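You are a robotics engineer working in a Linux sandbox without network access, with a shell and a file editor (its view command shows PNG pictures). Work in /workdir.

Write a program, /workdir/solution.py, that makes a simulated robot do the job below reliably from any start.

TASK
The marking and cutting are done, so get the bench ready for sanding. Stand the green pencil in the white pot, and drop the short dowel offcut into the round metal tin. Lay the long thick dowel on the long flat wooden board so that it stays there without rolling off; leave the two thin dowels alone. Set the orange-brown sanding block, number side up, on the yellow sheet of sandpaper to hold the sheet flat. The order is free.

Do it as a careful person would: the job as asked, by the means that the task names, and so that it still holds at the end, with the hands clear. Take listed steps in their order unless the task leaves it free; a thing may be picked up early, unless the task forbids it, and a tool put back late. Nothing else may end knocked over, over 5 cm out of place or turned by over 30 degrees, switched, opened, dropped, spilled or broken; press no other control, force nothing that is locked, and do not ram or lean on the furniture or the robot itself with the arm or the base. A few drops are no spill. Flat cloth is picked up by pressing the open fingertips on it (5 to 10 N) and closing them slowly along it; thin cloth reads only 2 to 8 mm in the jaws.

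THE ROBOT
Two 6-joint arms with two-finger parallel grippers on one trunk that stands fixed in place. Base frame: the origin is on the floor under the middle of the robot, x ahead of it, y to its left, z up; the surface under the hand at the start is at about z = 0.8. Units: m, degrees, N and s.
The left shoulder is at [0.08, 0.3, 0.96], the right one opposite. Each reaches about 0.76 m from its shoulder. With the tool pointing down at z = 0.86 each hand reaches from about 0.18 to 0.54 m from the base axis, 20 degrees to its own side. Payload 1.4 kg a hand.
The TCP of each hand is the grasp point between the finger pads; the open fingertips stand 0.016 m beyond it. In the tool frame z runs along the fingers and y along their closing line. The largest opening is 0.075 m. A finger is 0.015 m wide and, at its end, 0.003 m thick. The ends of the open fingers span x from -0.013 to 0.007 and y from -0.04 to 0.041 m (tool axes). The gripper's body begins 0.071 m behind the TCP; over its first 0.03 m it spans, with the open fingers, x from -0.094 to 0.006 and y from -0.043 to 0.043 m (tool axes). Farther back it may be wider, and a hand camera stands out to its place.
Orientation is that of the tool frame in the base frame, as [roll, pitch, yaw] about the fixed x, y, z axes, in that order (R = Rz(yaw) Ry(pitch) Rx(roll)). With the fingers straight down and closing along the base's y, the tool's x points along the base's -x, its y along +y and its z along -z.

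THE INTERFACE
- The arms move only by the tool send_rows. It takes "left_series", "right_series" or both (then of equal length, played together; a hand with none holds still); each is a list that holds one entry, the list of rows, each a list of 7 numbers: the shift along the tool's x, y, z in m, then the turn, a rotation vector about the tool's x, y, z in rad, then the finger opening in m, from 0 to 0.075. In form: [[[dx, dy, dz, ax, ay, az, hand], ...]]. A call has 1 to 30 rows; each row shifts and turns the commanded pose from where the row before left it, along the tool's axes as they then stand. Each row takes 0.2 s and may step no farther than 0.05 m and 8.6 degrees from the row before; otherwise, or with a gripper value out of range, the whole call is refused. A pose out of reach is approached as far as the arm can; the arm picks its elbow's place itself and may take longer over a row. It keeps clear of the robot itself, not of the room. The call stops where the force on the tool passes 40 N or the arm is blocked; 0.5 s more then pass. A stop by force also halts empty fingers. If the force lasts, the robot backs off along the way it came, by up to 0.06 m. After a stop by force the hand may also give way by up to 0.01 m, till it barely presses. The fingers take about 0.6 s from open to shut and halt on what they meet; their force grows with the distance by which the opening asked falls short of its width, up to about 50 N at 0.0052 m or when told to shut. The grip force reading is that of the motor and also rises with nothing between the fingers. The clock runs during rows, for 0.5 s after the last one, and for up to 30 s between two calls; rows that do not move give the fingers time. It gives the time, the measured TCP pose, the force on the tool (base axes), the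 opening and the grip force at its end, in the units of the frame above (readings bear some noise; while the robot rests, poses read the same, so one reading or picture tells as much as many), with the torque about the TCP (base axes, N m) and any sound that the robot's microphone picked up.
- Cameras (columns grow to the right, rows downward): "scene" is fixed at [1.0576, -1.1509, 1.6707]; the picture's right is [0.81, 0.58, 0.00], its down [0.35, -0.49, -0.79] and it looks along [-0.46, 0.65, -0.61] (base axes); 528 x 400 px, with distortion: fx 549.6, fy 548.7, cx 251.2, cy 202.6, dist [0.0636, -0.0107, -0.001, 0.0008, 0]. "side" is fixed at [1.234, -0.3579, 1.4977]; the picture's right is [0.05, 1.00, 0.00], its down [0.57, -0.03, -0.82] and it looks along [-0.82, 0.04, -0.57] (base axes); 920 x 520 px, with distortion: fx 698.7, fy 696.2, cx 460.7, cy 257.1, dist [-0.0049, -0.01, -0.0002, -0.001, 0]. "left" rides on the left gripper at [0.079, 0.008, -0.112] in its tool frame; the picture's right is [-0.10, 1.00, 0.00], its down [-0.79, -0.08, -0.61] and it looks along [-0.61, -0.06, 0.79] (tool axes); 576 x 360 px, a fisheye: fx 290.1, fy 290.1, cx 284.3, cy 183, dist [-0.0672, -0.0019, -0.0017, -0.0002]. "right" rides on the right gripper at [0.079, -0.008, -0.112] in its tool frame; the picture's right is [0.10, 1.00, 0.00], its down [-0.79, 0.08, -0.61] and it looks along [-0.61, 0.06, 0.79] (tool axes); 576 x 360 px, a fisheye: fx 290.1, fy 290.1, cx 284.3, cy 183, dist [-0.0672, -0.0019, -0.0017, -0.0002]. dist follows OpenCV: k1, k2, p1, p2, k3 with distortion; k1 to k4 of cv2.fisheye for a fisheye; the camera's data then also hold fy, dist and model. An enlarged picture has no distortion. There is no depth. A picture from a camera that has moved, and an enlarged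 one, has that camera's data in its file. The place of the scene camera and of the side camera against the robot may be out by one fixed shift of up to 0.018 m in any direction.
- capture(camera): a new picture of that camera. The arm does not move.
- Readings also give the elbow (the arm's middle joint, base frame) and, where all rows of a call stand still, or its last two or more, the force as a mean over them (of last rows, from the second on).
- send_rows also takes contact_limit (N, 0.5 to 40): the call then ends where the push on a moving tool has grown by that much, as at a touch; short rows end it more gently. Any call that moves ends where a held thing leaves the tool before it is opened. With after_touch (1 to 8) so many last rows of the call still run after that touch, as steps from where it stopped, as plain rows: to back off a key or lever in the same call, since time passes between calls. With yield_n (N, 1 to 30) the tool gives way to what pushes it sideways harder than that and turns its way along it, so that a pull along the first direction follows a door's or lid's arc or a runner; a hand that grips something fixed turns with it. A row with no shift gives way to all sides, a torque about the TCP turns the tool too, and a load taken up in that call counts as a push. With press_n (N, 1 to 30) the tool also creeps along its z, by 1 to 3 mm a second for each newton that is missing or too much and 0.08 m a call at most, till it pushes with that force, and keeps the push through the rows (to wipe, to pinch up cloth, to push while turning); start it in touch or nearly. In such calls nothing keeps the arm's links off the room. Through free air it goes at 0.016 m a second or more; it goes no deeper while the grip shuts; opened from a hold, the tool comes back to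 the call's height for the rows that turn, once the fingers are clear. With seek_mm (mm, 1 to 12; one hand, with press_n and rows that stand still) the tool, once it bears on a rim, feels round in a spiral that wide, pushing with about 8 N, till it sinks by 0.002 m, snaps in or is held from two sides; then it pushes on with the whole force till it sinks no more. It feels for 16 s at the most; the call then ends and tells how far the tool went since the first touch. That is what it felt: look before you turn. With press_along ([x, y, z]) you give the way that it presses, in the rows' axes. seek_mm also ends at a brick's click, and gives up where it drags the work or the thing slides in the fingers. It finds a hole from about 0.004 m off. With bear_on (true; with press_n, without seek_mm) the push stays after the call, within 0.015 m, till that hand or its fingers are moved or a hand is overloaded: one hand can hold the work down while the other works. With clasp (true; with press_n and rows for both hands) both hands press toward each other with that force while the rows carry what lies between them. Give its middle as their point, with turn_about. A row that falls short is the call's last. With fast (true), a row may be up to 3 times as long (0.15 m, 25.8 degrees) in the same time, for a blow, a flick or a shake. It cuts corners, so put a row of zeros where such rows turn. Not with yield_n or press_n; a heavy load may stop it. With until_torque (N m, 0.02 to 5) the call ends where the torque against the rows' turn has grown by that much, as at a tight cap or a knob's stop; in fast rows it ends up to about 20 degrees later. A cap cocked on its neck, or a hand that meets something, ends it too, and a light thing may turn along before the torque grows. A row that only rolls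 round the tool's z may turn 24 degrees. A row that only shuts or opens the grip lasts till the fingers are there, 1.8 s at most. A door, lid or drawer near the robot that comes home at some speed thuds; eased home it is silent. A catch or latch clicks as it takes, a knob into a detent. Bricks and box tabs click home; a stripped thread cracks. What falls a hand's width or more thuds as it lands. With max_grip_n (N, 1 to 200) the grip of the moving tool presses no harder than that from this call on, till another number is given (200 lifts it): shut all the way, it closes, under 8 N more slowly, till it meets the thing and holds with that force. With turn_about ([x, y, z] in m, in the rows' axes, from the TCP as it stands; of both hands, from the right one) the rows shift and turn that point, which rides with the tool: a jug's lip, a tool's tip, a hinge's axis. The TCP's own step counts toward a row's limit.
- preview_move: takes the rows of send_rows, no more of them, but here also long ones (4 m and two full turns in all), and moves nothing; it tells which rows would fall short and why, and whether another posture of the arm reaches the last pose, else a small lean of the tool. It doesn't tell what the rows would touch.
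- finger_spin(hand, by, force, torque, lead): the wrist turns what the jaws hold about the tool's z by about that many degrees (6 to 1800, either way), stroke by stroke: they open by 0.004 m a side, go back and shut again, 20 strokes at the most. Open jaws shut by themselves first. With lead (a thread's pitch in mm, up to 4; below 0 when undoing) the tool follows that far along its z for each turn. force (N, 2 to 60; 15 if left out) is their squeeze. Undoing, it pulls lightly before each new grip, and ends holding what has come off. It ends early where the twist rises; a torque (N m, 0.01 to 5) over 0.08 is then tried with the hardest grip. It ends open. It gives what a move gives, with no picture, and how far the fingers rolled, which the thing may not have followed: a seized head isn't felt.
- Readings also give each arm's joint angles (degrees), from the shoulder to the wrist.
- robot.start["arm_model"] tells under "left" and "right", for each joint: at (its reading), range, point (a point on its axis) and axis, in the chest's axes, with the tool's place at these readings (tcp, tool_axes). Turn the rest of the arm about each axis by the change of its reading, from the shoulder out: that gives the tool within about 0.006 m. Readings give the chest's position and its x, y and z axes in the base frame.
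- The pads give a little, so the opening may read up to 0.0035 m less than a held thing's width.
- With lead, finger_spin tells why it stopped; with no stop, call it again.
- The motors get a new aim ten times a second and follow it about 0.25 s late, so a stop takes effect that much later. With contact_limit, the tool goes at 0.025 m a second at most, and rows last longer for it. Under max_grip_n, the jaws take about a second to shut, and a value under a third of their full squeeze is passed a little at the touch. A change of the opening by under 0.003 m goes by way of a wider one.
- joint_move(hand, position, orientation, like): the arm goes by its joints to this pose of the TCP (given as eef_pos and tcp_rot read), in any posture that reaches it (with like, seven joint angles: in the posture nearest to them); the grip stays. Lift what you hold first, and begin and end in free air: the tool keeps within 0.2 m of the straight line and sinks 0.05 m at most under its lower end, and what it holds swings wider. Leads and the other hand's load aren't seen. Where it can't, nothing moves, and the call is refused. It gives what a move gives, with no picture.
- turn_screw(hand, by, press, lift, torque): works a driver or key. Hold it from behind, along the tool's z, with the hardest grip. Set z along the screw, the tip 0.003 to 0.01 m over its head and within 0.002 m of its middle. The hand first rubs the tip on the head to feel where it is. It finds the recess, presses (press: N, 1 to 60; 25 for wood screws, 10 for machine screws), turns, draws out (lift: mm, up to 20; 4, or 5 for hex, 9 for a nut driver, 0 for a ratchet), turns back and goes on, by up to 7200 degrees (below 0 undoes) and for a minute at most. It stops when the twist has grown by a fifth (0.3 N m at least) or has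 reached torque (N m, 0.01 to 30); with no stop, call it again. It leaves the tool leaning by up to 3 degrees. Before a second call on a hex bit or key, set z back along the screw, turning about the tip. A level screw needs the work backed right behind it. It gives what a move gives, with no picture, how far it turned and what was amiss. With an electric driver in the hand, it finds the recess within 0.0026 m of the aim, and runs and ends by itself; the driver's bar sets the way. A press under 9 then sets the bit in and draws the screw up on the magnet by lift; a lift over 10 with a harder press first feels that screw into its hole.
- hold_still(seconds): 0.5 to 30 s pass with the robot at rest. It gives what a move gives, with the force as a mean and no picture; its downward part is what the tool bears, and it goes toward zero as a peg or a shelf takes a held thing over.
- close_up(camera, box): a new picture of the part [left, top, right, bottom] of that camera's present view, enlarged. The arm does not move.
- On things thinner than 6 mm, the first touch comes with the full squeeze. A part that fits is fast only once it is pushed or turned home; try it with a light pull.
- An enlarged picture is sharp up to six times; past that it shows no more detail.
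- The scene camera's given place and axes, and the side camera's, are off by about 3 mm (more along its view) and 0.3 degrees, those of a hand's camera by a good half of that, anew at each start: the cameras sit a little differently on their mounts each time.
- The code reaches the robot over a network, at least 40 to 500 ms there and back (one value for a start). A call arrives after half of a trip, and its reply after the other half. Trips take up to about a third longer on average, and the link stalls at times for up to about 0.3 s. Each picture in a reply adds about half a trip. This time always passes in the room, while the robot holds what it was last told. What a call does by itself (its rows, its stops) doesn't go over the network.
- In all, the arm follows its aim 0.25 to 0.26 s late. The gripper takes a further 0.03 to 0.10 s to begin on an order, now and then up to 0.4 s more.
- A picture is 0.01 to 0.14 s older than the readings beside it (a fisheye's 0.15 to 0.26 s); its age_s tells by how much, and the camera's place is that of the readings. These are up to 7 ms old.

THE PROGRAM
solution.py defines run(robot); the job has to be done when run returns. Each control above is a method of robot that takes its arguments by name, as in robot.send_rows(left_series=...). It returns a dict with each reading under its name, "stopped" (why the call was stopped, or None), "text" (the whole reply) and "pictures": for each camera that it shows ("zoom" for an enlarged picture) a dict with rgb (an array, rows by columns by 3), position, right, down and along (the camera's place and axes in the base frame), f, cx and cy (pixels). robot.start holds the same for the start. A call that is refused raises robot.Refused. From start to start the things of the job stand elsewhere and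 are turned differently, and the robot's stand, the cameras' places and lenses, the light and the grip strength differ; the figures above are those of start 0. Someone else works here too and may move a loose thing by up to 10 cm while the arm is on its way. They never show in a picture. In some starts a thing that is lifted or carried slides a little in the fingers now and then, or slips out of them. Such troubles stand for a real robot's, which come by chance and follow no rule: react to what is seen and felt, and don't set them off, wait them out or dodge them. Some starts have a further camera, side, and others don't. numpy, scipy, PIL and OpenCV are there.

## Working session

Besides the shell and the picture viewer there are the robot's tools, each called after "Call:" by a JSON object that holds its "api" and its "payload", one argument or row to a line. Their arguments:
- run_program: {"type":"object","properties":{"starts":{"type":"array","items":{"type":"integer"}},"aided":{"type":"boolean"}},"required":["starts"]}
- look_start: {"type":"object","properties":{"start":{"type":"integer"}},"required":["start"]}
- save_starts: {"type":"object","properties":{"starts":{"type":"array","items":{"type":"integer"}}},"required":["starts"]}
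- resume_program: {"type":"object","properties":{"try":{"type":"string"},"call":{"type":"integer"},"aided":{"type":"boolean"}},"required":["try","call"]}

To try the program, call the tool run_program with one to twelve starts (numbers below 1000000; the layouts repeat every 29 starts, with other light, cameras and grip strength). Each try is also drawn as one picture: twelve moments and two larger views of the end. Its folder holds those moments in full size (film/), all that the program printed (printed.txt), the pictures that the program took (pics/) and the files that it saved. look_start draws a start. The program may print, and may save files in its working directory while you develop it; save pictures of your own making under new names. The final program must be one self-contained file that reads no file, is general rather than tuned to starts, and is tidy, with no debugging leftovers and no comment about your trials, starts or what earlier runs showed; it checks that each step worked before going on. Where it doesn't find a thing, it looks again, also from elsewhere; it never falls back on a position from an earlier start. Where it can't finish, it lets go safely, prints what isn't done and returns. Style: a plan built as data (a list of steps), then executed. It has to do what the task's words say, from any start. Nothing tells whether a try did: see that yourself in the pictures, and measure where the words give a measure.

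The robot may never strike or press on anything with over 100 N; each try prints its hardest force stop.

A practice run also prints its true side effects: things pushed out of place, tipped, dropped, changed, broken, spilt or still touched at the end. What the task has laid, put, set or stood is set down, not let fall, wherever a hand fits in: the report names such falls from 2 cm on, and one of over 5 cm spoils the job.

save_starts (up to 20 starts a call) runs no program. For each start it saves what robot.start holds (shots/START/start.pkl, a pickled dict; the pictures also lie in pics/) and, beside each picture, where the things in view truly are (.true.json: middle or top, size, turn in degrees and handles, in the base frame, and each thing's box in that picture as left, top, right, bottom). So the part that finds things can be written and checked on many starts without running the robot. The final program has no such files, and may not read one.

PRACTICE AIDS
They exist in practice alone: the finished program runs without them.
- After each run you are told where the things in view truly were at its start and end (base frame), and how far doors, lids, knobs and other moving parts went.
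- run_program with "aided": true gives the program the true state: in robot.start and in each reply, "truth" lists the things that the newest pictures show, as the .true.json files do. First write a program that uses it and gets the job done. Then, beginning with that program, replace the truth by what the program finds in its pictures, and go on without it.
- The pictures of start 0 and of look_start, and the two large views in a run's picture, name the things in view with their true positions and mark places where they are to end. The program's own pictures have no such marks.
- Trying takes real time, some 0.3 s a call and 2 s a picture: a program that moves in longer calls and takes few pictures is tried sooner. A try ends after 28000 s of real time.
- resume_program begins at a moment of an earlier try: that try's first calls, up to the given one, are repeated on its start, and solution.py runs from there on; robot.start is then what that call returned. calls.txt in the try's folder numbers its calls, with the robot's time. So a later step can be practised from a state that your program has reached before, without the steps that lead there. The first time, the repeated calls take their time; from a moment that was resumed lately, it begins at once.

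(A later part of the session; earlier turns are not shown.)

```bash
cd /workdir; sed -n 1,520p solution.py
```

```text
"""Get the bench ready for sanding.

The known shapes of the things are fitted to the edges in every picture. One joint estimate holds their places, the
cameras' errors and the arms' calibration, so that each look also tells where the fingers truly are. PLAN, at the end
of the file, lists the four steps. Each is a pick and a place, chosen for reach and clearance, watched on the way,
checked in pictures afterwards and tried again if the check fails.
"""
import copy
import itertools
from collections import namedtuple

import cv2
import numpy as np
from scipy.spatial import ConvexHull
from scipy.spatial.transform import Rotation

BENCH_Z = 0.8
UP = np.array([0.0, 0.0, 1.0])


# ---------------------------------------------------------------- geometry

def unit(v):
    return v / (np.linalg.norm(v, axis=-1, keepdims=True) + 1e-12)


def turn(rotvec):
    return Rotation.from_rotvec(rotvec).as_matrix()


def rotvec(matrix):
    return Rotation.from_matrix(matrix).as_rotvec()


def heading(v):
    return np.degrees(np.arctan2(v[1], v[0]))


def toward(degrees):
    return np.array([np.cos(np.radians(degrees)), np.sin(np.radians(degrees)), 0.0])


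class Pose:
    """A rigid placement, or a batch of them: position p and rotation R."""

    def __init__(self, p=(0, 0, 0), R=None):
        self.p = np.array(p, float)
        self.R = np.eye(3) if R is None else np.array(R, float)

    def __matmul__(self, other):
        return Pose((self.R @ other.p[..., None])[..., 0] + self.p, self.R @ other.R)

    def __getitem__(self, index):
        return Pose(self.p[index], self.R[index])

    def inverse(self):
        back = self.R.swapaxes(-1, -2)
        return Pose(-(back @ self.p[..., None])[..., 0], back)

    def out(self, points):
        return points @ self.R.swapaxes(-1, -2) + (self.p if self.p.ndim == 1 else self.p[:, None])

    def into(self, points):
        return (points - self.p) @ self.R

    def shifted(self, shift):
        return Pose(self.p + shift, self.R)

    def nudged(self, delta):
        """Shifted by delta[:3] and turned about its own origin by delta[3:], in the outer axes."""
        return Pose(self.p + delta[..., :3], turn(delta[..., 3:]) @ self.R)

    def minus(self, other):
        """The nudge that takes the other pose to this one."""
        return np.r_[self.p - other.p, rotvec(self.R @ other.R.T)]


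def flat_pose(x, y, z, yaw=0.0):
    return Pose((x, y, z), turn(UP * np.radians(yaw)))


class Solid:
    """A convex body: its face planes, and short pieces of its edges for outlines."""

    def __init__(self, corners, spacing=0.006):
        corners = np.array(corners, float)
        hull = ConvexHull(corners)
        self.corners = corners[hull.vertices]
        self.middle = self.corners.mean(0)
        self.radius = np.linalg.norm(self.corners - self.middle, axis=1).max()
        self.planes = np.unique(hull.equations.round(6), axis=0)
        normals, pieces = hull.equations[:, :3], []
        for face, (triangle, neighbours) in enumerate(zip(hull.simplices, hull.neighbors)):
            for k, other in enumerate(neighbours):
                if other > face and normals[face] @ normals[other] < 0.9999:
                    a, b = corners[np.delete(triangle, k)]
                    n = int(np.ceil(np.linalg.norm(b - a) / spacing))
                    pieces += [(a + (b - a) * (i + 0.5) / n, (b - a) / n, normals[face], normals[other])
                               for i in range(n)]
        self.middles, self.spans, self.left, self.right = np.moveaxis(np.array(pieces), 1, 0)

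    def gap(self, points):
        """A lower bound of each point's distance to the body, negative inside."""
        return (points @ self.planes[:, :3].T + self.planes[:, 3]).max(-1)

    def crossing(self, eye, points, margin):
        """Where the lines from the eye (0) through the points (1) enter the body; inf if they miss."""
        rays, entry = points - eye, np.full(len(points), np.inf)
        miss = np.linalg.norm(np.cross(unit(rays), self.middle - eye), axis=1)
        near = miss < self.radius + 2 * margin
        height = self.planes[:, :3] @ eye + self.planes[:, 3] - margin
        slope = self.planes[:, :3] @ rays[near].T
        at = -height[:, None] / np.where(abs(slope) < 1e-9, 1e-9, slope)
        enter = np.where(slope < 0, at, -np.inf).max(0)
        leave = np.where(slope >= 0, at, np.inf).min(0)
        entry[near] = np.where((enter < leave) & (leave > 0), enter, np.inf)
        return entry


def box(low, high):
    return np.array(list(itertools.product(*zip(low, high))), float)


def slab(length, width, height, chamfer=0.0):
    half = np.array([length, width, height]) / 2
    return np.vstack([box(-h, h) for h in half - chamfer * (1 - np.eye(3))])


def lathe(profile, axis, sides=24):
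    """Corners of a round body from (place along the axis, radius) pairs."""
    a = np.linspace(0, 2 * np.pi, sides, endpoint=False)
    rings = [np.c_[np.full(sides, s), r * np.cos(a), r * np.sin(a)] for s, r in profile]
    return np.roll(np.vstack(rings), axis, axis=1)


def rod(length, radius, sides=24):
    return lathe([(-length / 2, radius), (length / 2, radius)], 0, sides)


def can(height, radius, sides=24):
    return lathe([(-height / 2, radius), (height / 2, radius)], 2, sides)


# ---------------------------------------------------------------- the robot's build

HANDS = ("right", "left")
SHOULDER = {"left": np.array([0.06, 0.3, 0.96]), "right": np.array([0.06, -0.3, 0.96])}
# An arm's zero posture has the upper arm upright and the forearm and tool level; places are from the shoulder.
JOINT_POINTS = np.array([[0, 0, 0], [0.02, 0, 0], [0.02, 0, 0.264], [0.265, 0, 0.324],
                         [0.339, 0, 0.324], [0.339, 0, 0.324]])
JOINT_AXES = np.eye(3)[[2, 1, 1, 1, 2, 0]]
JOINT_LOW = np.radians([-100, -60, -62, -88, -80, -118])
JOINT_HIGH = np.radians([100, 110, 85, 88, 80, 118])
TOOL_AT_ZERO = Pose((0.5053, 0, 0.28), [[0, 0, 1], [0, 1, 0], [-1, 0, 0]])
OPEN = 0.075
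TIP = 0.016
CAMERA_PLACE = np.array([0.079, 0, -0.112])


def other_hand(hand):
    return HANDS[hand == HANDS[0]]


def link_poses(joints):
    """How each of the six links has moved from the zero posture."""
    moved, out = Pose(), []
    for k, (point, axis) in enumerate(zip(JOINT_POINTS, JOINT_AXES)):
        R = turn(joints[..., k, None] * axis)
        moved = moved @ Pose(point - R @ point, R)
        out.append(moved)
    return out


def joints_for(tool):
    """Joint angles for tool poses given from the shoulder; out of reach, the elbow comes out straight."""
    wrist = tool.p - tool.R @ (TOOL_AT_ZERO.R.T @ (TOOL_AT_ZERO.p - JOINT_POINTS[5]))
    swing = np.arctan2(wrist[..., 1], wrist[..., 0])
    R = turn(-swing[..., None] * UP) @ tool.R
    pitch = np.arctan2(-R[..., 2, 2], R[..., 0, 2])
    R = turn(-pitch[..., None] * JOINT_AXES[1]) @ R
    link = JOINT_POINTS[4, 0] - JOINT_POINTS[3, 0]
    ahead = np.hypot(wrist[..., 0], wrist[..., 1]) - JOINT_POINTS[1, 0] - link * np.cos(pitch)
    above = wrist[..., 2] + link * np.sin(pitch)
    forearm = JOINT_POINTS[3] - JOINT_POINTS[2]
    a, b = JOINT_POINTS[2, 2], np.linalg.norm(forearm)
    bend = np.arccos(np.clip((ahead ** 2 + above ** 2 - a * a - b * b) / (2 * a * b), -1, 1))
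    lean = np.arctan2(ahead, above) - np.arctan2(b * np.sin(bend), a + b * np.cos(bend))
    elbow = bend - np.arctan2(forearm[0], forearm[2])
    return np.stack([swing, lean, elbow, pitch - lean - elbow, np.arcsin(np.clip(R[..., 1, 2], -1, 1)),
                     np.arctan2(R[..., 2, 1], -R[..., 2, 0])], -1)


def joint_room(joints):
    """Degrees left to the nearest joint limit."""
    return np.degrees(np.minimum(joints - JOINT_LOW, JOINT_HIGH - joints).min(-1))


def tool_axes(yaw, tilt):
    """Fingers down, then leaning by tilt toward the heading yaw, with a level closing line."""
    angles = np.stack(np.broadcast_arrays(yaw, -np.asarray(tilt, float)), -1)
    return Rotation.from_euler("ZY", angles, degrees=True).as_matrix() @ np.diag([-1.0, 1.0, -1.0])


def bar(a, b, radius):
    a, b = np.array(a, float), np.array(b, float)
    along = Rotation.align_vectors([b - a], [[1, 0, 0]])[0].as_matrix()
    return Pose((a + b) / 2, along).out(rod(np.linalg.norm(b - a), radius, 8))


def finger_part(sections, side):
    """Corners from (z, back edge, thickness) sections; the inner face is at y = 0."""
    return [(x, side * y, z) for z, back, thick in sections for x in (back, 0.007) for y in (0, thick)]


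FINGER_SECTIONS = ([(TIP, -0.008, 0.003), (0.008, -0.013, 0.005), (-0.05, -0.045, 0.021)],
                   [(-0.05, -0.045, 0.021), (-0.066, -0.094, 0.023), (-0.08, -0.094, 0.023)])
FINGERS = [(side, Solid(finger_part(sections, side), 0.007)) for side in (-1, 1) for sections in FINGER_SECTIONS]
PALM = [Solid(box((-0.094, -0.044, -0.101), (0.006, 0.044, -0.071)), 0.015),
        Solid(bar((-0.044, 0, -0.1), (-0.044, 0, -0.2), 0.032), 0.02)]
CAMERA_PARTS = [Solid(Pose((0.086, 0, -0.121), turn([0, -0.66, 0])).out(slab(0.024, 0.042, 0.024)), 0.012),
                Solid(bar((-0.02, 0, -0.13), (0.08, 0, -0.122), 0.013), 0.015)]
ARM_LINKS = [(0, Solid(bar((0, 0, -0.07), (0, 0, 0.04), 0.05), 0.04)),
             (1, Solid(bar((0.02, 0, -0.03), (0.02, 0, 0.3), 0.05), 0.04)),
             (2, Solid(bar((0.0, 0, 0.3), (0.29, 0, 0.324), 0.05), 0.04)),
             (3, Solid(box((0.235, -0.036, 0.29), (0.372, 0.036, 0.422)), 0.03))]
TRUNK = [Solid(box((-0.12, -0.43, 0.8), (0.15, 0.43, 0.895)), 1.0),
         Solid(bar((0, 0, 0.89), (0, 0, 1.8), 0.035), 1.0)]


# ---------------------------------------------------------------- the things and how they look

ANY_YAW = np.arange(0, 180, 5)
LENGTHWISE = np.arange(60, 120, 1.0)  # long things lie roughly along the bench


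class Kind:
    """A thing's body, the part of it that shows a clear outline, and its colour class."""

    def __init__(self, corners, tone, yaws=(0.0,), shown=None, spacing=0.006, opening=OPEN, topples=False):
        self.body = Solid(corners, spacing)
        self.shown = self.body if shown is None else Solid(shown, spacing)
        self.tone, self.turns = tone, turn(np.outer(np.radians(yaws), UP))
        if topples:
            self.turns = np.vstack([self.turns, turn(np.outer(np.radians(ANY_YAW[::4]), UP)) @ turn([0, np.pi / 2, 0])])
        self.size = np.ptp(self.body.corners, axis=0)
        self.rest = BENCH_Z + self.size[2] / 2
        middle, half = self.shown.corners.mean(0), np.ptp(self.shown.corners, axis=0) / 2
        self.core = middle + np.random.default_rng(0).uniform(-0.6, 0.6, (12, 3)) * half
        self.inset = min(0.006, half[1])
        self.long = self.size[0] > 0.5
        self.width, self.opening = self.size[1], opening
        self.dots = np.vstack([self.body.corners, self.body.middles[::1 + len(self.body.middles) // 150]])


KINDS = {
    "board": Kind(slab(0.66, 0.089, 0.038, 0.002), "pale", LENGTHWISE, spacing=0.012),
    "dowel": Kind(rod(0.762, 0.016), "pale", LENGTHWISE, spacing=0.012, opening=0.048),
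    "thin dowel": Kind(rod(0.914, 0.008, 12), "pale", LENGTHWISE, spacing=0.02),
    "other thin dowel": Kind(rod(0.914, 0.008, 12), "pale", LENGTHWISE, spacing=0.02),
    "pot": Kind(can(0.1, 0.039), "white"),
    "tin": Kind(can(0.07, 0.05), "metal", shown=can(0.002, 0.05, 32) + UP * 0.034),
    "block": Kind(slab(0.12, 0.064, 0.032, 0.003), "cork", ANY_YAW),
    "sheet": Kind(slab(0.14, 0.115, 0.0005), "yellow", ANY_YAW),
    "pencil": Kind(rod(0.172, 0.004, 12), "green", ANY_YAW, shown=rod(0.133, 0.0038, 12), opening=0.024),
    "grey block": Kind(slab(0.12, 0.064, 0.032, 0.003), "white", ANY_YAW),
    "offcut": Kind(can(0.03, 0.0155), "pale", opening=0.045, topples=True),
}
BYSTANDERS = ("thin dowel", "other thin dowel", "grey block")
# Weights on (log R, log G, log B) under which a thing of each colour class stands out from the bench by about 1.
EDGE_WEIGHTS = {"pale": [(0, 0.5, 1.0)],
                "white": [(0, 0.5, 1.0), (-2, 0, 2)],
                "metal": [(-2.5, 0, 2.5), (0, 0.7, 0.7)],
                "cork": [(4, 0, -2.5), (2.5, -3, 0), (4, 0, -4), (0, -1.5, 2.5)],
                "yellow": [(1, 2, -2.4)],
                "green": [(-2, 2, 0)]}
HAND_SIGHT = 0.6  # a hand's camera shows farther things too coarsely


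def apart(name, first, second):
    """How far the outline of a thing lies apart between two poses."""
    corners = KINDS[name].body.corners
    return np.linalg.norm(first.out(corners)[:, None] - second.out(corners), axis=-1).min(1).max()


def ramp(value, low, high):
    return np.clip((value - low) / (high - low), 0, 1)


def tones_of(shade):
    """How much each pixel belongs to each colour class, from its log colour relative to the bench."""
    light, green, blue = shade[..., 1], shade[..., 1] - shade[..., 0], shade[..., 2] - shade[..., 1]
    neutral = ramp(green + blue, 0.18, 0.32)
    yellow = ramp(-blue, 0.17, 0.25) * ramp(light, 0.0, 0.2) * ramp(-green, -0.25, -0.15)
    return {"pale": ramp(light + blue, 0.22, 0.45) * ramp(-green, -0.6, -0.45),
            "white": neutral * ramp(light, -0.3, 0.1),
            "metal": neutral * ramp(-light, -0.7, -0.2),
            "yellow": yellow,
            "cork": ramp(0.4 * np.maximum(light, 0) - green - blue, 0.11, 0.2) * (1 - yellow),
            "green": ramp(green - 0.85 * np.maximum(blue, 0), 0.1, 0.25)}


def sample(image, pixels):
    """Interpolated values of an image at pixel places of any shape."""
    flat = pixels.reshape(-1, 2).astype(np.float32)
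    count = len(flat)
    flat = np.vstack([flat, np.zeros((1000 - count % 1000, 2), np.float32)])
    values = cv2.remap(image, flat.reshape(-1, 1000, 2), None, cv2.INTER_LINEAR, borderMode=cv2.BORDER_REPLICATE)
    return values.reshape(len(flat), -1)[:count].reshape(pixels.shape[:-1] + image.shape[2:])


class View:
    """One picture, with its lens and the pose (x right, y down, z along) that it was taken from."""

    def __init__(self, camera, picture):
        self.camera = camera
        self.rgb = np.asarray(picture["rgb"])
        self.focal = np.array([picture["f"], picture.get("fy", picture["f"])])
        self.centre = np.array([picture["cx"], picture["cy"]])
        self.dist = np.array(picture.get("dist", np.zeros(5)), float)
        self.fisheye = picture.get("model") == "fisheye"
        axes = np.array([picture["right"], picture["down"], picture["along"]]).T
        self.told = self.pose = Pose(picture["position"], Rotation.from_matrix(axes).as_matrix())
        self.shade = np.log(cv2.GaussianBlur(self.rgb.astype(np.float32), (0, 0), 0.6) + 8)
        self.tones, self.robot_parts, self.masks = {}, [], {}
        self.seen, self.doubted = set(), set()  # things that it shows in their places, and that it speaks against

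    def project(self, points):
        """Pixel places of points, and whether each is inside the picture."""
        local = self.pose.into(points)
        across, depth, d = local[..., :2], local[..., 2:], self.dist
        if self.fisheye:
            radius = np.linalg.norm(across, axis=-1, keepdims=True) + 1e-9
            angle = np.arctan2(radius, depth)
            seen, s = (angle < 1.07) & (np.hypot(radius, depth) < HAND_SIGHT), np.minimum(angle, 1.4) ** 2
            plane = across / radius * angle * (1 + s * (d[0] + s * (d[1] + s * (d[2] + s * d[3]))))
        else:
            plane = across / np.maximum(depth, 0.01)
            s = (plane ** 2).sum(-1, keepdims=True)
            seen = (depth > 0.01) & (s < 1.5)
            plane = plane * (1 + s * (d[0] + s * (d[1] + s * d[4])) + 2 * plane @ d[[3, 2], None]) + s * d[[3, 2]]
        pixels = plane * self.focal + self.centre
        inside = (pixels > 2) & (pixels < np.array(self.rgb.shape[1::-1]) - 3)
        return pixels, seen[..., 0] & inside.all(-1)

    def pixel_slopes(self, points):
        """d pixel / d point, as (n, 2, 3)."""
        pixels = self.project(points + 1e-5 * np.eye(4, 3)[:, None])[0]
        return np.moveaxis(pixels[:3] - pixels[3], 0, -1) / 1e-5

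    def hidden(self, points, placed, margin=0.002, depth=1.0):
        """Whether the line of sight to each point meets one of the placed solids before that relative depth."""
        hidden = np.zeros(len(points), bool)
        for solid, pose in placed:
            hidden |= solid.crossing(pose.into(self.pose.p), pose.into(points), margin) < depth
        return hidden

    def covered(self, key, placed):
        """A mask of the pixels in which the placed solids appear; it is kept under the key."""
        if key not in self.masks:
            height, width = self.rgb.shape[:2]
            step = max(3, width // 200)
            grid = np.stack(np.meshgrid(np.arange(0, width, step), np.arange(0, height, step)), -1) + (step - 1) / 2
            lens = np.array([[self.focal[0], 0, self.centre[0]], [0, self.focal[1], self.centre[1]], [0, 0, 1]])
            undistort = cv2.fisheye.undistortPoints if self.fisheye else cv2.undistortPoints
            plane = undistort(grid.reshape(-1, 1, 2), lens, self.dist)[:, 0]
            rays = self.pose.out(unit(np.c_[plane, np.ones(len(plane))]))
            mask = self.hidden(rays, placed, 0.002, 3.0).reshape(grid.shape[:2])
            self.masks[key] = mask.repeat(step, 0).repeat(step, 1)[:height, :width]
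        return self.masks[key]

    def bench_shade(self):
        """The bench's own log colour: the middle value of the brown pixels on the work area."""
        grid = np.stack(np.meshgrid(np.arange(0.35, 0.8, 0.01), np.arange(-0.7, 0.3, 0.01), BENCH_Z), -1)
        pixels, seen = self.project(grid.reshape(-1, 3))
        shades = sample(self.shade, pixels[seen])
        return np.median(shades[shades[:, 0] - shades[:, 2] > 0.25], axis=0)


def silhouette(solid, pose, eye, skip_near_end=False):
    """The edge pieces on a solid's outline: their middles, their spans and the outward directions."""
    to_eye = pose.into(eye) - solid.middles
    left_seen = (solid.left * to_eye).sum(1) > 0
    on_outline = left_seen != ((solid.right * to_eye).sum(1) > 0)
    if skip_near_end:  # end grain is as dark as the bench
        on_outline &= abs(np.where(left_seen, solid.left[:, 0], solid.right[:, 0])) < 0.5
    outward = unit(np.cross(solid.spans[on_outline], to_eye[on_outline]))
    outward *= np.sign((outward * (solid.left + solid.right)[on_outline]).sum(1))[:, None]
    return pose.out(solid.middles[on_outline]), solid.spans[on_outline] @ pose.R.T, outward @ pose.R.T


class Outline:
    """The pieces of a thing's outline that a view should show, in pixels."""

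    def __init__(self, view, kind, pose, in_front=(), alike=()):
        points, spans, outward = silhouette(kind.shown, pose, view.pose.p, kind.long)
        pixels, seen = view.project(points)
        seen[seen] = ~(view.hidden(points[seen], in_front) | view.hidden(points[seen], alike, depth=np.inf))
        lengths = np.linalg.norm(spans, axis=1)
        self.share = lengths[seen].sum() / max(lengths.sum(), 1e-9)
        self.view, self.tone = view, kind.tone
        self.points, self.pixels = points[seen], pixels[seen]
        self.slopes = view.pixel_slopes(self.points)
        along = np.einsum("nij,nj->ni", self.slopes, spans[seen])
        self.normals = unit(along[:, ::-1] * [1, -1])
        self.normals *= np.sign(np.einsum("ni,nij,nj->n", self.normals, self.slopes, outward[seen]))[:, None]
        # Offsets are counted in pixels, or in steps of 0.6 mm where the picture is finer than the shapes are known.
        self.grain = np.maximum(1, 0.0006 * np.linalg.norm(self.slopes[:, 0], axis=1))[:, None]
        self.weights = np.minimum(np.linalg.norm(along, axis=1) / 10 / self.grain[:, 0], 1)

    def motion(self, origin):
        """d pixel / d nudge of the pieces about an origin, as (n, 2, 6)."""
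        return np.concatenate([self.slopes, np.cross((self.points - origin)[:, None], self.slopes)], -1)

    def edges(self, reach):
        """For each piece, the offset of the likeliest edge near it, and how clear that edge is."""
        steps = np.arange(-reach - 1.5, reach + 1.6, 0.5)
        probes = self.pixels[:, None] + steps[:, None] * (self.normals * self.grain)[:, None]
        profile = sample(self.view.shade, probes)
        drop = ((profile[:, :-4] - profile[:, 4:]) @ np.array(EDGE_WEIGHTS[self.tone]).T).max(-1)
        before, here, after, steps = drop[:, :-2], drop[:, 1:-1], drop[:, 2:], steps[3:-3]
        strength = np.where((here >= before) & (here >= after), here, 0)
        pick = np.arange(len(drop)), (np.minimum(strength, 0.6) * np.exp(-(steps / reach) ** 2)).argmax(1)
        bend = np.minimum(before - 2 * here + after, -1e-6)[pick]
        offsets = steps[pick[1]] + np.clip(0.25 * (before - after)[pick] / bend, -0.5, 0.5)
        return offsets, ramp(strength[pick], 0.1, 0.25)

    def support(self):
        """The part of the outline that has an edge right under it; a thing's foot, often in shade, counts less."""
        offsets, clear = self.edges(3)
        weights = self.weights * (0.4 + 0.6 * ramp(self.points[:, 2] - BENCH_Z, 0.005, 0.028))
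        return (weights * clear * ramp(-abs(offsets), -2.0, -1.2)).sum() / (weights.sum() + 1e-9)


def match_scores(view, kind, tone_map, pose, shifts, count=200):
    """How well the thing's colour fills its outline and ends there, for shifted copies of a pose; NaN is hidden."""
    points, spans, outward = silhouette(kind.shown, pose, view.pose.p, kind.long)
    if not len(points):  # the camera is inside the body
        return np.zeros(len(shifts))
    lengths = np.linalg.norm(spans, axis=1)
    pick = np.searchsorted(np.cumsum(lengths), (np.arange(count) + 0.5) / count * lengths.sum())
    probes = np.vstack([points[pick] - kind.inset * outward[pick], points[pick] + 0.007 * outward[pick],
                        pose.out(kind.core)])
    pixels, seen = view.project(probes + shifts[:, None])
    inside, outside, core = np.split(np.where(seen, sample(tone_map, pixels), np.nan), [count, 2 * count], axis=1)
    filled = (np.nansum(core, 1) + 0.5) / (np.isfinite(core).sum(1) + 1)
    return np.nansum(1.3 * inside - 0.3 - np.nan_to_num(outside, nan=0.4), 1) / count * np.sqrt(filled)


def search(view, kind, tone_map, low, high, height):
    """The best-matching level poses with their middles in a region, as (score, pose), best first."""
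    step = max(0.006, kind.size[0] / 70)
    xs, ys = (np.arange(a, b, step) for a, b in zip(low, high))
    places = np.stack(np.meshgrid(xs, ys, height), -1).reshape(-1, 3)
    pixels, seen = view.project(places + kind.core.mean(0))
    spread = max(1, int(0.02 * view.focal[0] / np.linalg.norm(places.mean(0) - view.pose.p)))
    likely = cv2.dilate(np.nan_to_num(tone_map), np.ones((spread, spread)))
    places = places[seen & (sample(likely, pixels) > 0.6)]
    if not len(places):
        return []
    middle = places.mean(0)
    scores = np.array([match_scores(view, kind, tone_map, Pose(middle, R), places - middle, 32) for R in kind.turns])
    scores -= 0.08 * (kind.turns[:, 2, 2, None] < 0.5)
    turns, scores, found = kind.turns[scores.argmax(0)], scores.max(0), []
    for _ in range(4):
        k = scores.argmax()
        if scores[k] < 0.1:
            break
        found.append(polish(view, kind, tone_map, Pose(places[k], turns[k])))
        scores[np.linalg.norm(places - places[k], axis=1) < 0.03] = 0
    return sorted(found, key=lambda entry: -entry[0])


def polish(view, kind, tone_map, pose):
    """The best match close to a pose, or for a long thing anywhere along it, as (score, pose)."""
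    yaw_step, along = np.radians(1 if kind.long else 5), flat_pose(0, 0, 0, heading(pose.R[:, 0])).R
    for step, stride in ((0.004, 0.048), (0.002, 0.012), (0.001, 0.003)):
        near = np.arange(-3, 4) * step
        grid = np.meshgrid(np.arange(-6, 7) * stride if kind.long else near, near, 0)
        shifts = np.stack(grid, -1).reshape(-1, 3) @ along.T
        turned = [pose.nudged(np.r_[0, 0, 0, UP * k * yaw_step * step / 0.008]) for k in (0, -1, 1)]
        scores = np.array([match_scores(view, kind, tone_map, option, shifts) for option in turned])
        k, j = np.unravel_index((scores - 0.02 * np.linalg.norm(shifts, axis=1)).argmax(), scores.shape)
        pose = turned[k].shifted(shifts[j])
    return scores[k, j], pose


def vacated(view, kind, tone_map, old, new):
    """Whether the picture shows bare the places that a thing would have left by moving from one pose to another."""
    points = old.out(kind.core)
    points = points[~view.hidden(points, [(kind.body, new)], depth=np.inf)]
    pixels, seen = view.project(points)
    tones = sample(tone_map, pixels[seen])
    tones = tones[np.isfinite(tones)]
    return len(points) < 3 or (len(tones) >= 2 and (tones > 0.5).mean() < 0.25)


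def slide_search(view, kind, tone_map, pose, tool):
    """The best matches among the poses that a held thing can slide to between the pads, and swivel to as well."""
    shifts = np.stack(np.meshgrid(np.arange(-0.03, 0.031, 0.003), 0, np.arange(-0.006, 0.025, 0.003)), -1)
    shifts = shifts.reshape(-1, 3) @ tool.R.T
    angles = np.linspace(-1, 1, 31) * min(0.6, 0.1 / kind.size[0])
    swivelled = [tool @ Pose(R=turn([0, angle, 0])) @ tool.inverse() @ pose for angle in angles]
    scores = np.array([match_scores(view, kind, tone_map, option, shifts, 60) for option in swivelled])
    scores -= 3 * np.linalg.norm(shifts, axis=1) + 0.2 * abs(angles)[:, None]
    k, j = np.unravel_index(scores.argmax(), scores.shape)
    return [pose.shifted(shifts[scores[len(angles) // 2].argmax()]), swivelled[k].shifted(shifts[j])]

# ---------------------------------------------------------------- what is believed about the bench and the robot

WORK_AREA = (np.array([0.2, -0.85]), np.array([0.92, 0.5]))
SHOVE = 0.125  # how far from its place a thing is sought that someone may have moved
FRESH = np.array([0.02, 0.02, 1e-4, 1e-4, 1e-4, 0.1])
SLIDING = np.array([0.006, 0.001, 0.004, 0.01, 0.1, 0.01])
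HELD = np.array([0.001, 0.0005, 0.0005, 0.005, 0.008, 0.005])
JOINT_ERRORS = np.radians([0.8, 0.8, 0.8, 4, 3, 4])
BASE_ERRORS = np.array([0.014, 0.014, 0.014, 0.004, 0.008, 0.002])


class World:
    """One Gaussian estimate of the cameras' errors, the arms' calibration and the things' places."""
```

```bash
cd /workdir; sed -n 520,1000p solution.py
```

```text
    """One Gaussian estimate of the cameras' errors, the arms' calibration and the things' places."""

    def __init__(self):
        self.mean, self.cov, self.slots = np.zeros(0), np.zeros((0, 0)), {}
        self.anchors, self.bench_shades, self.joints, self.widths = {}, {}, {}, {}
        self.loads = dict.fromkeys(HANDS)  # (name, tool pose in the thing's frame)
        self.origins = {}  # where things were taken from
        self.astray = set(KINDS)  # things that may be far from where they are believed
        self.vouched = set()  # things that seemed amiss from close by, but proved to be in place
        self.sightings = {name: [] for name in KINDS}  # for each picture, (pose, merit) of what looked like it
        for key in ("picture", *KINDS):
            self.define(key, FRESH)
        self.define("shift", [0.01] * 3)
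        for camera in ("scene", "side"):
            self.define(camera, [0.003] * 3 + [0.004] * 3)
        for hand in HANDS:
            self.define((hand, "joints"), JOINT_ERRORS)
            self.define((hand, "base"), BASE_ERRORS)
            self.define((hand, "mount"), [0.001] * 3 + [0.002] * 3)

    def define(self, key, sigma, axes=None):
        """Start a group of unknowns anew, with these standard deviations (along axes, for a nudge)."""
        if key not in self.slots:
            self.slots[key] = slice(len(self.mean), len(self.mean) + len(sigma))
            self.mean, self.cov = np.pad(self.mean, (0, len(sigma))), np.pad(self.cov, (0, len(sigma)))
        slot = self.slots[key]
        spread = np.diag(sigma) if axes is None else np.kron(np.eye(2), axes) * sigma
        self.mean[slot], self.cov[slot], self.cov[:, slot] = 0, 0, 0
        self.cov[slot, slot] = spread @ spread.T

    def loosen(self, key, sigma):
        self.cov[self.slots[key], self.slots[key]] += np.diag(np.square(sigma))

    def value(self, key):
        return self.mean[self.slots[key]]

    # things

    def put(self, name, pose, sigma=FRESH, axes=None):
        self.anchors[name] = pose
        self.define(name, sigma, axes)

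    def release(self, name, pose):
        """Believe a pose only vaguely, in the ways that the thing can move: on its support, or between the pads."""
        holder = self.holder(name)
        self.put(name, pose, *((SLIDING, self.tool(holder).R) if holder else (FRESH,)))

    def holder(self, name):
        return next((hand for hand, load in self.loads.items() if load and load[0] == name), None)

    def take_hold(self, hand, name):
        self.loads[hand] = name, self.pose(name).inverse() @ self.tool(hand)

    def lose_hold(self, hand):
        """The load has left the fingers and lies on what is below it. Returns its name."""
        name, self.loads[hand] = self.loads[hand][0], None
        pose = self.pose(name)
        height = KINDS[name].rest + KINDS["board"].size[2] * self.over_board(pose, 0.0)
        self.put(name, flat_pose(*pose.p[:2], height, heading(pose.R[:, 0])))
        return name

    def forget(self, name):
        self.anchors.pop(name, None)
        self.lose_track(name)

    def lose_track(self, name):
        self.astray.add(name)
        self.sightings[name] = []

    def knows(self, name):
        return name in self.anchors

    def pose(self, name):
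        return self.anchors[name].nudged(self.value(name))

    def bodies(self, without=()):
        return [(KINDS[name].body, self.pose(name)) for name in self.anchors if name not in (*without, "sheet")]

    # arms

    def move_arm(self, hand, joints, width):
        self.joints[hand], self.widths[hand] = joints, width
        if self.loads[hand]:
            name, grip = self.loads[hand]
            self.put(name, self.tool(hand) @ grip.inverse(), HELD, self.tool(hand).R)

    def base(self, hand):
        return Pose(SHOULDER[hand]).nudged(self.value((hand, "base")))

    def links(self, hand, joints):
        return [self.base(hand) @ link for link in link_poses(joints + self.value((hand, "joints")))]

    def tool(self, hand, joints=None):
        """Where the tool truly is at these joint readings (by default the latest)."""
        return self.links(hand, self.joints[hand] if joints is None else joints)[5] @ TOOL_AT_ZERO

    def reach(self, hand, tool):
        """The joint readings at which the tool truly is at this pose."""
        return joints_for(self.base(hand).inverse() @ tool) - self.value((hand, "joints"))

    def arm_parts(self, hand, joints=None, width=None):
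        """The arm as placed solids: fingers, palm, camera, links."""
        links = self.links(hand, self.joints[hand] if joints is None else joints)
        tool, half = links[5] @ TOOL_AT_ZERO, (self.widths[hand] if width is None else width) / 2
        return ([(solid, tool @ Pose((0, side * half, 0))) for side, solid in FINGERS]
                + [(solid, tool) for solid in PALM + CAMERA_PARTS] + [(solid, links[k]) for k, solid in ARM_LINKS])

    # pictures

    def place_view(self, view):
        """Set the view's pose and what it sees of the robot; returns d pose / d unknowns."""
        slopes, hand = np.zeros((6, len(self.mean))), view.camera
        slopes[:, self.slots["picture"]] = np.eye(6)
        if hand in HANDS:
            joints = self.joints[hand]
            mount = (Pose(SHOULDER[hand]) @ link_poses(joints)[5] @ TOOL_AT_ZERO).inverse() @ view.told
            tool = self.tool(hand)
            pose = tool @ mount.nudged(self.value((hand, "mount")))
            for k, link in enumerate(self.links(hand, joints)):
                axis = link.R @ JOINT_AXES[k]
                slopes[:, self.slots[hand, "joints"].start + k] = np.r_[
                    np.cross(axis, pose.p - link.out(JOINT_POINTS[k])), axis]
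            slopes[:, self.slots[hand, "base"]] = np.block([[np.eye(3), np.cross(pose.p - SHOULDER[hand], np.eye(3))],
                                                            [np.zeros((3, 3)), np.eye(3)]])
            slopes[:, self.slots[hand, "mount"]] = np.kron(np.eye(2), tool.R)
        else:
            pose = view.told.nudged(self.value(view.camera)).shifted(self.value("shift"))
            slopes[:, self.slots[view.camera]] = np.eye(6)
            slopes[:3, self.slots["shift"]] = np.eye(3)
        view.pose = pose.nudged(self.value("picture"))
        view.robot_parts = [(solid, Pose()) for solid in TRUNK]
        for other in HANDS:
            view.robot_parts += self.arm_parts(other)[:len(FINGERS) + len(PALM) if other == hand else None]
        return slopes

    def outline(self, view, name):
        others = [n for n in self.anchors if n not in (name, "sheet")]
        alike = [n for n in others if KINDS[n].tone == KINDS[name].tone and {n, name} != {"dowel", "board"}]
        placed = {n: (KINDS[n].body, self.pose(n)) for n in others}
        return Outline(view, KINDS[name], self.pose(name), view.robot_parts + list(placed.values()),
                       [placed[n] for n in alike])

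    def align(self, view, seed):
        """Coarse step for a view whose pose is still vague: try many poses against the things' colours."""
        random, start = np.random.default_rng(seed), self.mean.copy()
        for scale, tries in ((1.0, 3000), (0.4, 1000), (0.15, 1000)):
            slopes = self.place_view(view)
            outlines = [self.outline(view, name) for name in self.anchors]
            spread = slopes @ self.cov @ slopes.T
            nudges = random.multivariate_normal(np.zeros(6), spread * scale ** 2, tries)
            moves = [-np.einsum("pij,nj->npi", o.motion(view.pose.p)[::2], nudges) for o in outlines]
            if not any(move.size for move in moves):
                return
            blur = np.clip(np.concatenate(moves, 1).std() / 3, 1.5, 6)
            total = nudges + slopes @ (self.mean - start)
            scores = -0.15 * (total @ np.linalg.inv(spread) * total).sum(1)
            for outline, move in zip(outlines, moves):
                tone_map = cv2.GaussianBlur(view.tones[outline.tone], (0, 0), blur)
                pixels, step = outline.pixels[::2] + move, blur * outline.normals[::2]
                weights = outline.weights[::2] / (0.5 + outline.weights.sum() / 40)
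                scores += (sample(tone_map, pixels - step) - sample(tone_map, pixels + step)) @ weights
            gain = self.cov @ slopes.T @ np.linalg.inv(spread)
            for name in self.anchors:
                gain[self.slots[name]] = 0
            self.mean = self.mean + gain @ nudges[np.argsort(-scores)[:3]].mean(0)

    def fit(self, view, names, prior, reaches):
        """Move the estimate till the named things' outlines lie on the picture's edges; returns its covariance."""
        prior_weight = np.linalg.inv(self.cov)
        weight = prior_weight
        for reach in reaches:
            view_slopes, rows, offsets, weights = self.place_view(view), [], [], []
            for name in names:
                outline = self.outline(view, name)
                across = (outline.normals / outline.grain)[:, None]
                row = -(across @ outline.motion(view.pose.p))[:, 0] @ view_slopes
                row[:, self.slots[name]] += (across @ outline.motion(self.pose(name).p))[:, 0]
                offset, clear = outline.edges(reach)
                rows.append(row)
                offsets.append(offset)
                weights.append(clear * outline.weights / (1 + outline.weights.sum() / 40))
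            if not rows:
                break
            rows, offsets, weights = (np.concatenate(part) for part in (rows, offsets, weights))
            step = np.zeros(len(self.mean))
            for _ in range(4):
                trust = weights / (1 + ((offsets - rows @ step) / (reach / 2.5)) ** 2) ** 2
                weight = prior_weight + rows.T @ (rows * trust[:, None])
                step = np.linalg.solve(weight, rows.T @ (trust * offsets) + prior_weight @ (prior - self.mean))
            self.mean = self.mean + step
        self.place_view(view)
        return np.linalg.inv(weight)

    def agreement(self, view):
        """How well the outlines of the things on the bench lie on edges; a view with few of them scores less."""
        outlines = [self.outline(view, name) for name in self.anchors if not self.holder(name)]
        weights = np.sqrt([outline.weights.sum() for outline in outlines])
        return weights @ [outline.support() for outline in outlines] / (weights.sum() + 2)

    def register(self, view, prior, tries):
        """Find the view's pose from that many coarse starts. Returns the agreement of the best, which is kept."""
        results = []
        for seed in range(tries):
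            self.mean = prior.copy()
            self.align(view, seed)
            self.fit(view, list(self.anchors), prior, (8, 5, 3, 2))
            results.append((self.agreement(view), self.mean))
        agreement, self.mean = max(results, key=lambda result: result[0])
        self.place_view(view)
        return agreement

    def recalibrate(self, view, prior, agreement):
        """Register a hand's view as if its arm were little known; that is kept only if it fits far better."""
        saved = self.mean.copy(), self.cov.copy()
        self.loosen((view.camera, "joints"), JOINT_ERRORS / 2)
        self.loosen((view.camera, "base"), BASE_ERRORS)
        if self.register(view, prior, 3) < max(0.7, agreement + 0.15):
            self.mean, self.cov = saved
            self.place_view(view)

    def tone_map(self, view, name):
        """The thing's colour class in a view, NaN where the robot or another thing is."""
        covered = view.covered("robot", view.robot_parts)
        for other in self.anchors.keys() - {name, "sheet"}:
            covered = covered | view.covered(other, [(KINDS[other].body, self.pose(other))])
        return np.where(covered, np.nan, view.tones[KINDS[name].tone]).astype(np.float32)

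    def merit(self, view, name, tone_map):
        """How well the believed pose fits the picture: by its edges alone, and together with its colour."""
        outline = self.outline(view, name)
        support = outline.support() * (outline.share > 0.2)
        colour = match_scores(view, KINDS[name], tone_map, self.pose(name), np.zeros((1, 3)))[0]
        return support, support * (0.7 + 0.3 * ramp(outline.share, 0.2, 0.7)) + colour

    def over_board(self, pose, margin):
        """Whether the middle of a thing is over the board, that far inside its long edges."""
        reach = KINDS["board"].size[:2] / 2 - margin
        return self.knows("board") and (abs(self.pose("board").into(pose.p)[:2]) < reach).all()

    def candidates(self, view, name, tone_map):
        """Poses in which a loose thing may be, going by its colour."""
        kind = KINDS[name]
        if name in self.astray:
            found = search(view, kind, tone_map, *WORK_AREA, kind.rest)
        else:
            middle = self.pose(name).p[:2]
            found = search(view, kind, tone_map, middle - SHOVE, middle + SHOVE, kind.rest)
            found = [(score, pose) for score, pose in found
                     if kind.long or np.linalg.norm(pose.p[:2] - middle) < SHOVE]
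        if name != "board":
            found = [(score, pose) for score, pose in found if not self.over_board(pose, -0.3 * kind.width)]
        if name == "dowel" and self.knows("board") and name in self.astray:
            middle = self.pose("board").p[:2]
            on_top = search(view, kind, tone_map, middle - 0.1, middle + 0.1, kind.rest + KINDS["board"].size[2])
            found += [(score, pose) for score, pose in on_top if self.over_board(pose, 0.0)]
        return [pose for score, pose in found if score > 0.25]

    def backing(self, name, pose):
        """How much earlier pictures speak for a small stray thing being in this pose."""
        if name not in self.astray or KINDS[name].long:
            return 0.0
        pose = pose.shifted(-self.value("shift"))
        return sum(max((merit for other, merit in sighted if apart(name, other, pose) < 0.018), default=0.0)
                   for sighted in self.sightings[name])

    def misses_ends(self, view, name):
        """Whether a hand is so close over a long thing that its camera cannot tell where that ends."""
        return (KINDS[name].long and view.camera in HANDS
                and np.linalg.norm(self.pose(name).into(self.tool(view.camera).p)[1:]) < 0.135)

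    def rival(self, view, name):
        """A pose that explains the pictures clearly better than the one believed, or None."""
        kind, tone_map, holder = KINDS[name], self.tone_map(view, name), self.holder(name)
        if holder == view.camera and kind.width < 0.05:  # from there, a slim thing's swivel does not show
            return None
        best, starts, to_beat, old, sighted = None, [], 0.0, None, []
        margin, least_support = 0.06 if kind.long else 0.2, 0.6
        if self.knows(name):
            old, (support, merit) = self.pose(name), self.merit(view, name, tone_map)
            starts, to_beat = [old], merit + self.backing(name, old) + margin
            if kind.long and name not in self.astray:
                least_support = max(least_support, support - 0.03)
        if holder:
            starts += slide_search(view, kind, tone_map, old, self.tool(holder))
        else:
            starts += self.candidates(view, name, tone_map)
            if name not in self.astray and self.misses_ends(view, name):
                starts = [start.shifted(start.R[:, 0] * start.into(old.p)[0]) for start in starts]
        saved = self.mean.copy(), self.cov.copy(), dict(self.anchors)
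        for start in starts:
            self.release(name, start)
            self.fit(view, [name], self.mean.copy(), (5, 3, 2))
            pose, (support, merit) = self.pose(name), self.merit(view, name, tone_map)
            fits = support > least_support and merit > 0.85
            if fits and not (holder or name in self.astray or vacated(view, kind, tone_map, old, pose)):
                view.doubted.add(name)
            elif fits:
                sighted.append((pose.shifted(-self.value("shift")), merit))
                merit += self.backing(name, pose) - (8 * apart(name, old, pose) if holder else 0)
                if merit > to_beat:
                    best = pose
                to_beat = max(to_beat, merit + margin * (start is old and not (holder or name in self.astray)))
            self.mean, self.cov, self.anchors = (part.copy() for part in saved)
            self.place_view(view)
        self.sightings[name].append(sighted)
        return best

    def patch_area(self, view, name, hue):
        """The area in the middle of a thing's top, or of a vessel's mouth, that stands out in this hue."""
        kind, step = KINDS[name], 0.002
        grid = np.stack(np.meshgrid(*[np.arange(-0.05, 0.05, step)] * 2, kind.size[2] / 2), -1).reshape(-1, 3)
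        points = self.pose(name).out(grid[np.hypot(grid[:, 0], grid[:, 1]) < kind.width / 2 - 0.008])
        pixels, seen = view.project(points)
        seen &= ~view.hidden(points, view.robot_parts + self.bodies([name]), 0.006)
        if seen.mean() < 0.4:
            return 0.0
        values = sample(view.shade, pixels[seen]) @ hue
        return (values > np.median(values) + 0.11).sum() * step ** 2

    def let_drift(self, camera):
        """Allow for what may have changed a little since the last picture."""
        self.define("picture", [7e-4] * 3 + [2e-3] * 3 if camera in HANDS else [2e-4] * 6)
        for name in self.anchors:
            self.loosen(name, [4e-4, 4e-4, 0, 0, 0, 2e-4 / KINDS[name].size[0]])
        if camera in HANDS:
            self.loosen((camera, "base"), [5e-4] * 3 + [0] * 3)
            self.loosen((camera, "joints"), [7e-4] * 6)

    def relocate(self, view, wanted, prior):
        """Seek the wanted things, and those whose outlines the view plainly lacks, in other places."""
        from_above = view.pose.R[2, 2] < -0.35  # a level view has glare and little depth
        outlines = {name: self.outline(view, name) for name in self.anchors
                    if from_above and name not in (*wanted, *BYSTANDERS) and not self.holder(name)}
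        lacking = [name for name, outline in outlines.items() if outline.share > 0.4 and outline.support() < 0.35]
        moved = False
        for name in (*wanted, *lacking):
            pose = self.rival(view, name)
            if pose is not None:
                view.masks.pop(name, None)
                self.release(name, pose)
                prior[self.slots[name]], moved = 0, True
        if moved:
            self.fit(view, list(self.anchors), prior, (5, 3))

    def conclude(self, view, prior):
        """Note which things the view shows in their places, and make the last fit to those."""
        outlines = {name: self.outline(view, name) for name in self.anchors}
        support = {name: outline.support() for name, outline in outlines.items()}
        in_sight = {name for name, outline in outlines.items() if outline.share > 0.15}
        view.seen = {name for name in in_sight if support[name] > 0.5}
        view.doubted |= {name for name in in_sight if support[name] < 0.4}
        self.cov = self.fit(view, [name for name in outlines if support[name] > 0.4], prior, (3, 2))
        self.astray -= {name for name in view.seen if KINDS[name].long or self.backing(name, self.pose(name)) > 2}
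        for name in filter(self.holder, view.seen):
            self.take_hold(self.holder(name), name)

    def observe(self, camera, picture, wanted=()):
        """Take in a picture: register it, follow the known things and seek the wanted ones. Returns the view."""
        view, first = View(camera, picture), camera not in self.bench_shades
        self.let_drift(camera)
        self.place_view(view)
        if first:
            self.bench_shades[camera] = view.bench_shade()
        view.tones = tones_of(view.shade - self.bench_shades[camera])
        prior = self.mean.copy()
        if self.anchors:
            agreement = self.register(view, prior, 6 if first else 1)
            if camera in HANDS and agreement < 0.65:
                self.recalibrate(view, prior, agreement)
        self.relocate(view, wanted, prior)
        self.conclude(view, prior)
        return view


# ---------------------------------------------------------------- room to move

HOLLOW = {"pot": 0.005, "tin": 0.002}  # wall thickness
ENOUGH = 0.025
PARKED = np.radians([0, -5, 0, 80, 0, 0])
OVERHEAD_Z = BENCH_Z + 0.135
AT_EASE = 18  # degrees from a joint's limit
POT_FLOOR = 0.009
POKE_GAP = 0.006
PENCIL_SWAY = Solid(lathe([(0.05, 0.036), (0.1, 0.068), (0.135, 0.02)], 2, 12), 1.0)  # over the pot's middle


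def distance_to(solid, points, wall=None):
    """How far points in a solid's own frame are from it; with a wall, it is an open round vessel."""
    low, high = solid.corners.min(0), solid.corners.max(0)
    gap = np.maximum(low - points, points - high).max(-1)
    near = gap < 2 * ENOUGH
    if wall is None:
        gap[near] = solid.gap(points[near])
    else:
        x, y, z = points[near].T
        across = abs(np.hypot(x, y) - high[0] + wall / 2) - wall / 2
        gap[near] = np.where(z > high[2], np.hypot(np.maximum(across, 0), z - high[2]), across)
    return gap


def dots(solid):
    return np.vstack([solid.corners, solid.middles])


def finger_dots(opening):
    return np.vstack([dots(solid) + (0, side * opening / 2, 0) for side, solid in FINGERS])


def slack(world, hand, joints, opening, load=None, touching=()):
    """For each posture, the room that the hand and its load (name, grip) have beyond their safety margins.

    The fingers and the load may be in contact with what is named in touching."""
    links = world.links(hand, joints)
    tool = links[5] @ TOOL_AT_ZERO
    body = np.concatenate([tool.out(np.vstack([dots(solid) for solid in PALM + CAMERA_PARTS])),
                           links[3].out(dots(ARM_LINKS[3][1]))], 1)
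    groups = [(body, 0.008, ()), (tool.out(finger_dots(opening)), 0.003, touching)]
    if load:
        groups.append(((tool @ load[1].inverse()).out(KINDS[load[0]].dots), 0.003, touching))
    obstacles = [(name, KINDS[name].body, world.pose(name)) for name in world.anchors
                 if name != "sheet" and not (load and name == load[0])]
    if world.knows("pot") and not world.knows("pencil"):
        obstacles.append(("pencil", PENCIL_SWAY, world.pose("pot")))
    obstacles += [("robot", solid, Pose()) for solid in TRUNK]
    obstacles += [("robot", *part) for part in world.arm_parts(other_hand(hand))]
    spare = np.full(len(joints), ENOUGH)
    for points, margin, allowed in groups:
        if "bench" not in allowed:
            spare = np.minimum(spare, points[..., 2].min(1) - BENCH_Z - margin)
        low, high = points.min((0, 1)) - 2 * ENOUGH, points.max((0, 1)) + 2 * ENOUGH
        for name, solid, pose in obstacles:
            corners = pose.out(solid.corners)
            if name not in allowed and (corners.max(0) > low).all() and (corners.min(0) < high).all():
                spare = np.minimum(spare, distance_to(solid, pose.into(points), HOLLOW.get(name)).min(1) - margin)
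    for points, *_ in groups[:2]:
        spare = np.minimum(spare, above_clutter(world, points).min(1))
    return spare


def above_clutter(world, points):
    """How far points are clear of the strips where other tools lie: beside the job's things and past the board."""
    sides = [world.pose(name).p[1] for name in ("pot", "sheet", "block") if world.knows(name)]
    x, y, height = np.moveaxis(points - UP * BENCH_Z, -1, 0)
    beyond = np.maximum(min(sides, default=0) - y, y - max(sides, default=0))
    clear = np.maximum(0.18 - beyond, height - np.clip(beyond - 0.15, 0.075, 0.15))
    if world.knows("board"):
        board = world.pose("board").p
        clear = np.minimum(clear, np.max([x - board[0] - 0.05, 0.6 - abs(y - board[1]), height - 0.075], axis=0))
    return clear


def between(start, end):
    return np.linspace(start, end, 2 + int(abs(end - start).max() / 0.03))


def way_along(poses):
    """The distance covered up to each of a series of poses, turns included."""
    turns = Rotation.from_matrix(poses.R[1:] @ poses.R[:-1].swapaxes(1, 2)).magnitude()
    return np.r_[0, np.cumsum(np.hypot(np.linalg.norm(np.diff(poses.p, axis=0), axis=1), 0.3 * turns) + 1e-9)]


def raised(world, hand, joints, height):
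    """The posture with the tool that much higher, tipped outward as far as it takes to keep the joints at ease."""
    tool = world.tool(hand, joints).shifted(UP * height)
    outward = np.r_[0, 0, 0, unit(np.cross(tool.p - SHOULDER[hand], UP))]
    tips = np.radians(np.arange(0, 31, 2))
    options = world.reach(hand, tool.nudged(np.outer(tips, outward)))
    ease = np.minimum(joint_room(options), min(AT_EASE, joint_room(joints))) - 5 * tips
    return np.clip(options[ease.argmax()], JOINT_LOW + 0.03, JOINT_HIGH - 0.03)


def overhead(world, hand, tool):
    """The posture straight over a tool pose at which the fingers are higher than any of the job's things."""
    return raised(world, hand, world.reach(hand, tool), max(0.0, OVERHEAD_Z - tool.p[2]))


def is_free(world, hand, tool, back, opening, touching):
    """Whether the last stretch to a tool pose is still free."""
    joints = world.reach(hand, tool.shifted(np.outer((0, 0.4, 1), back)))
    return slack(world, hand, joints, opening, world.loads[hand], touching).min() > -0.002
```

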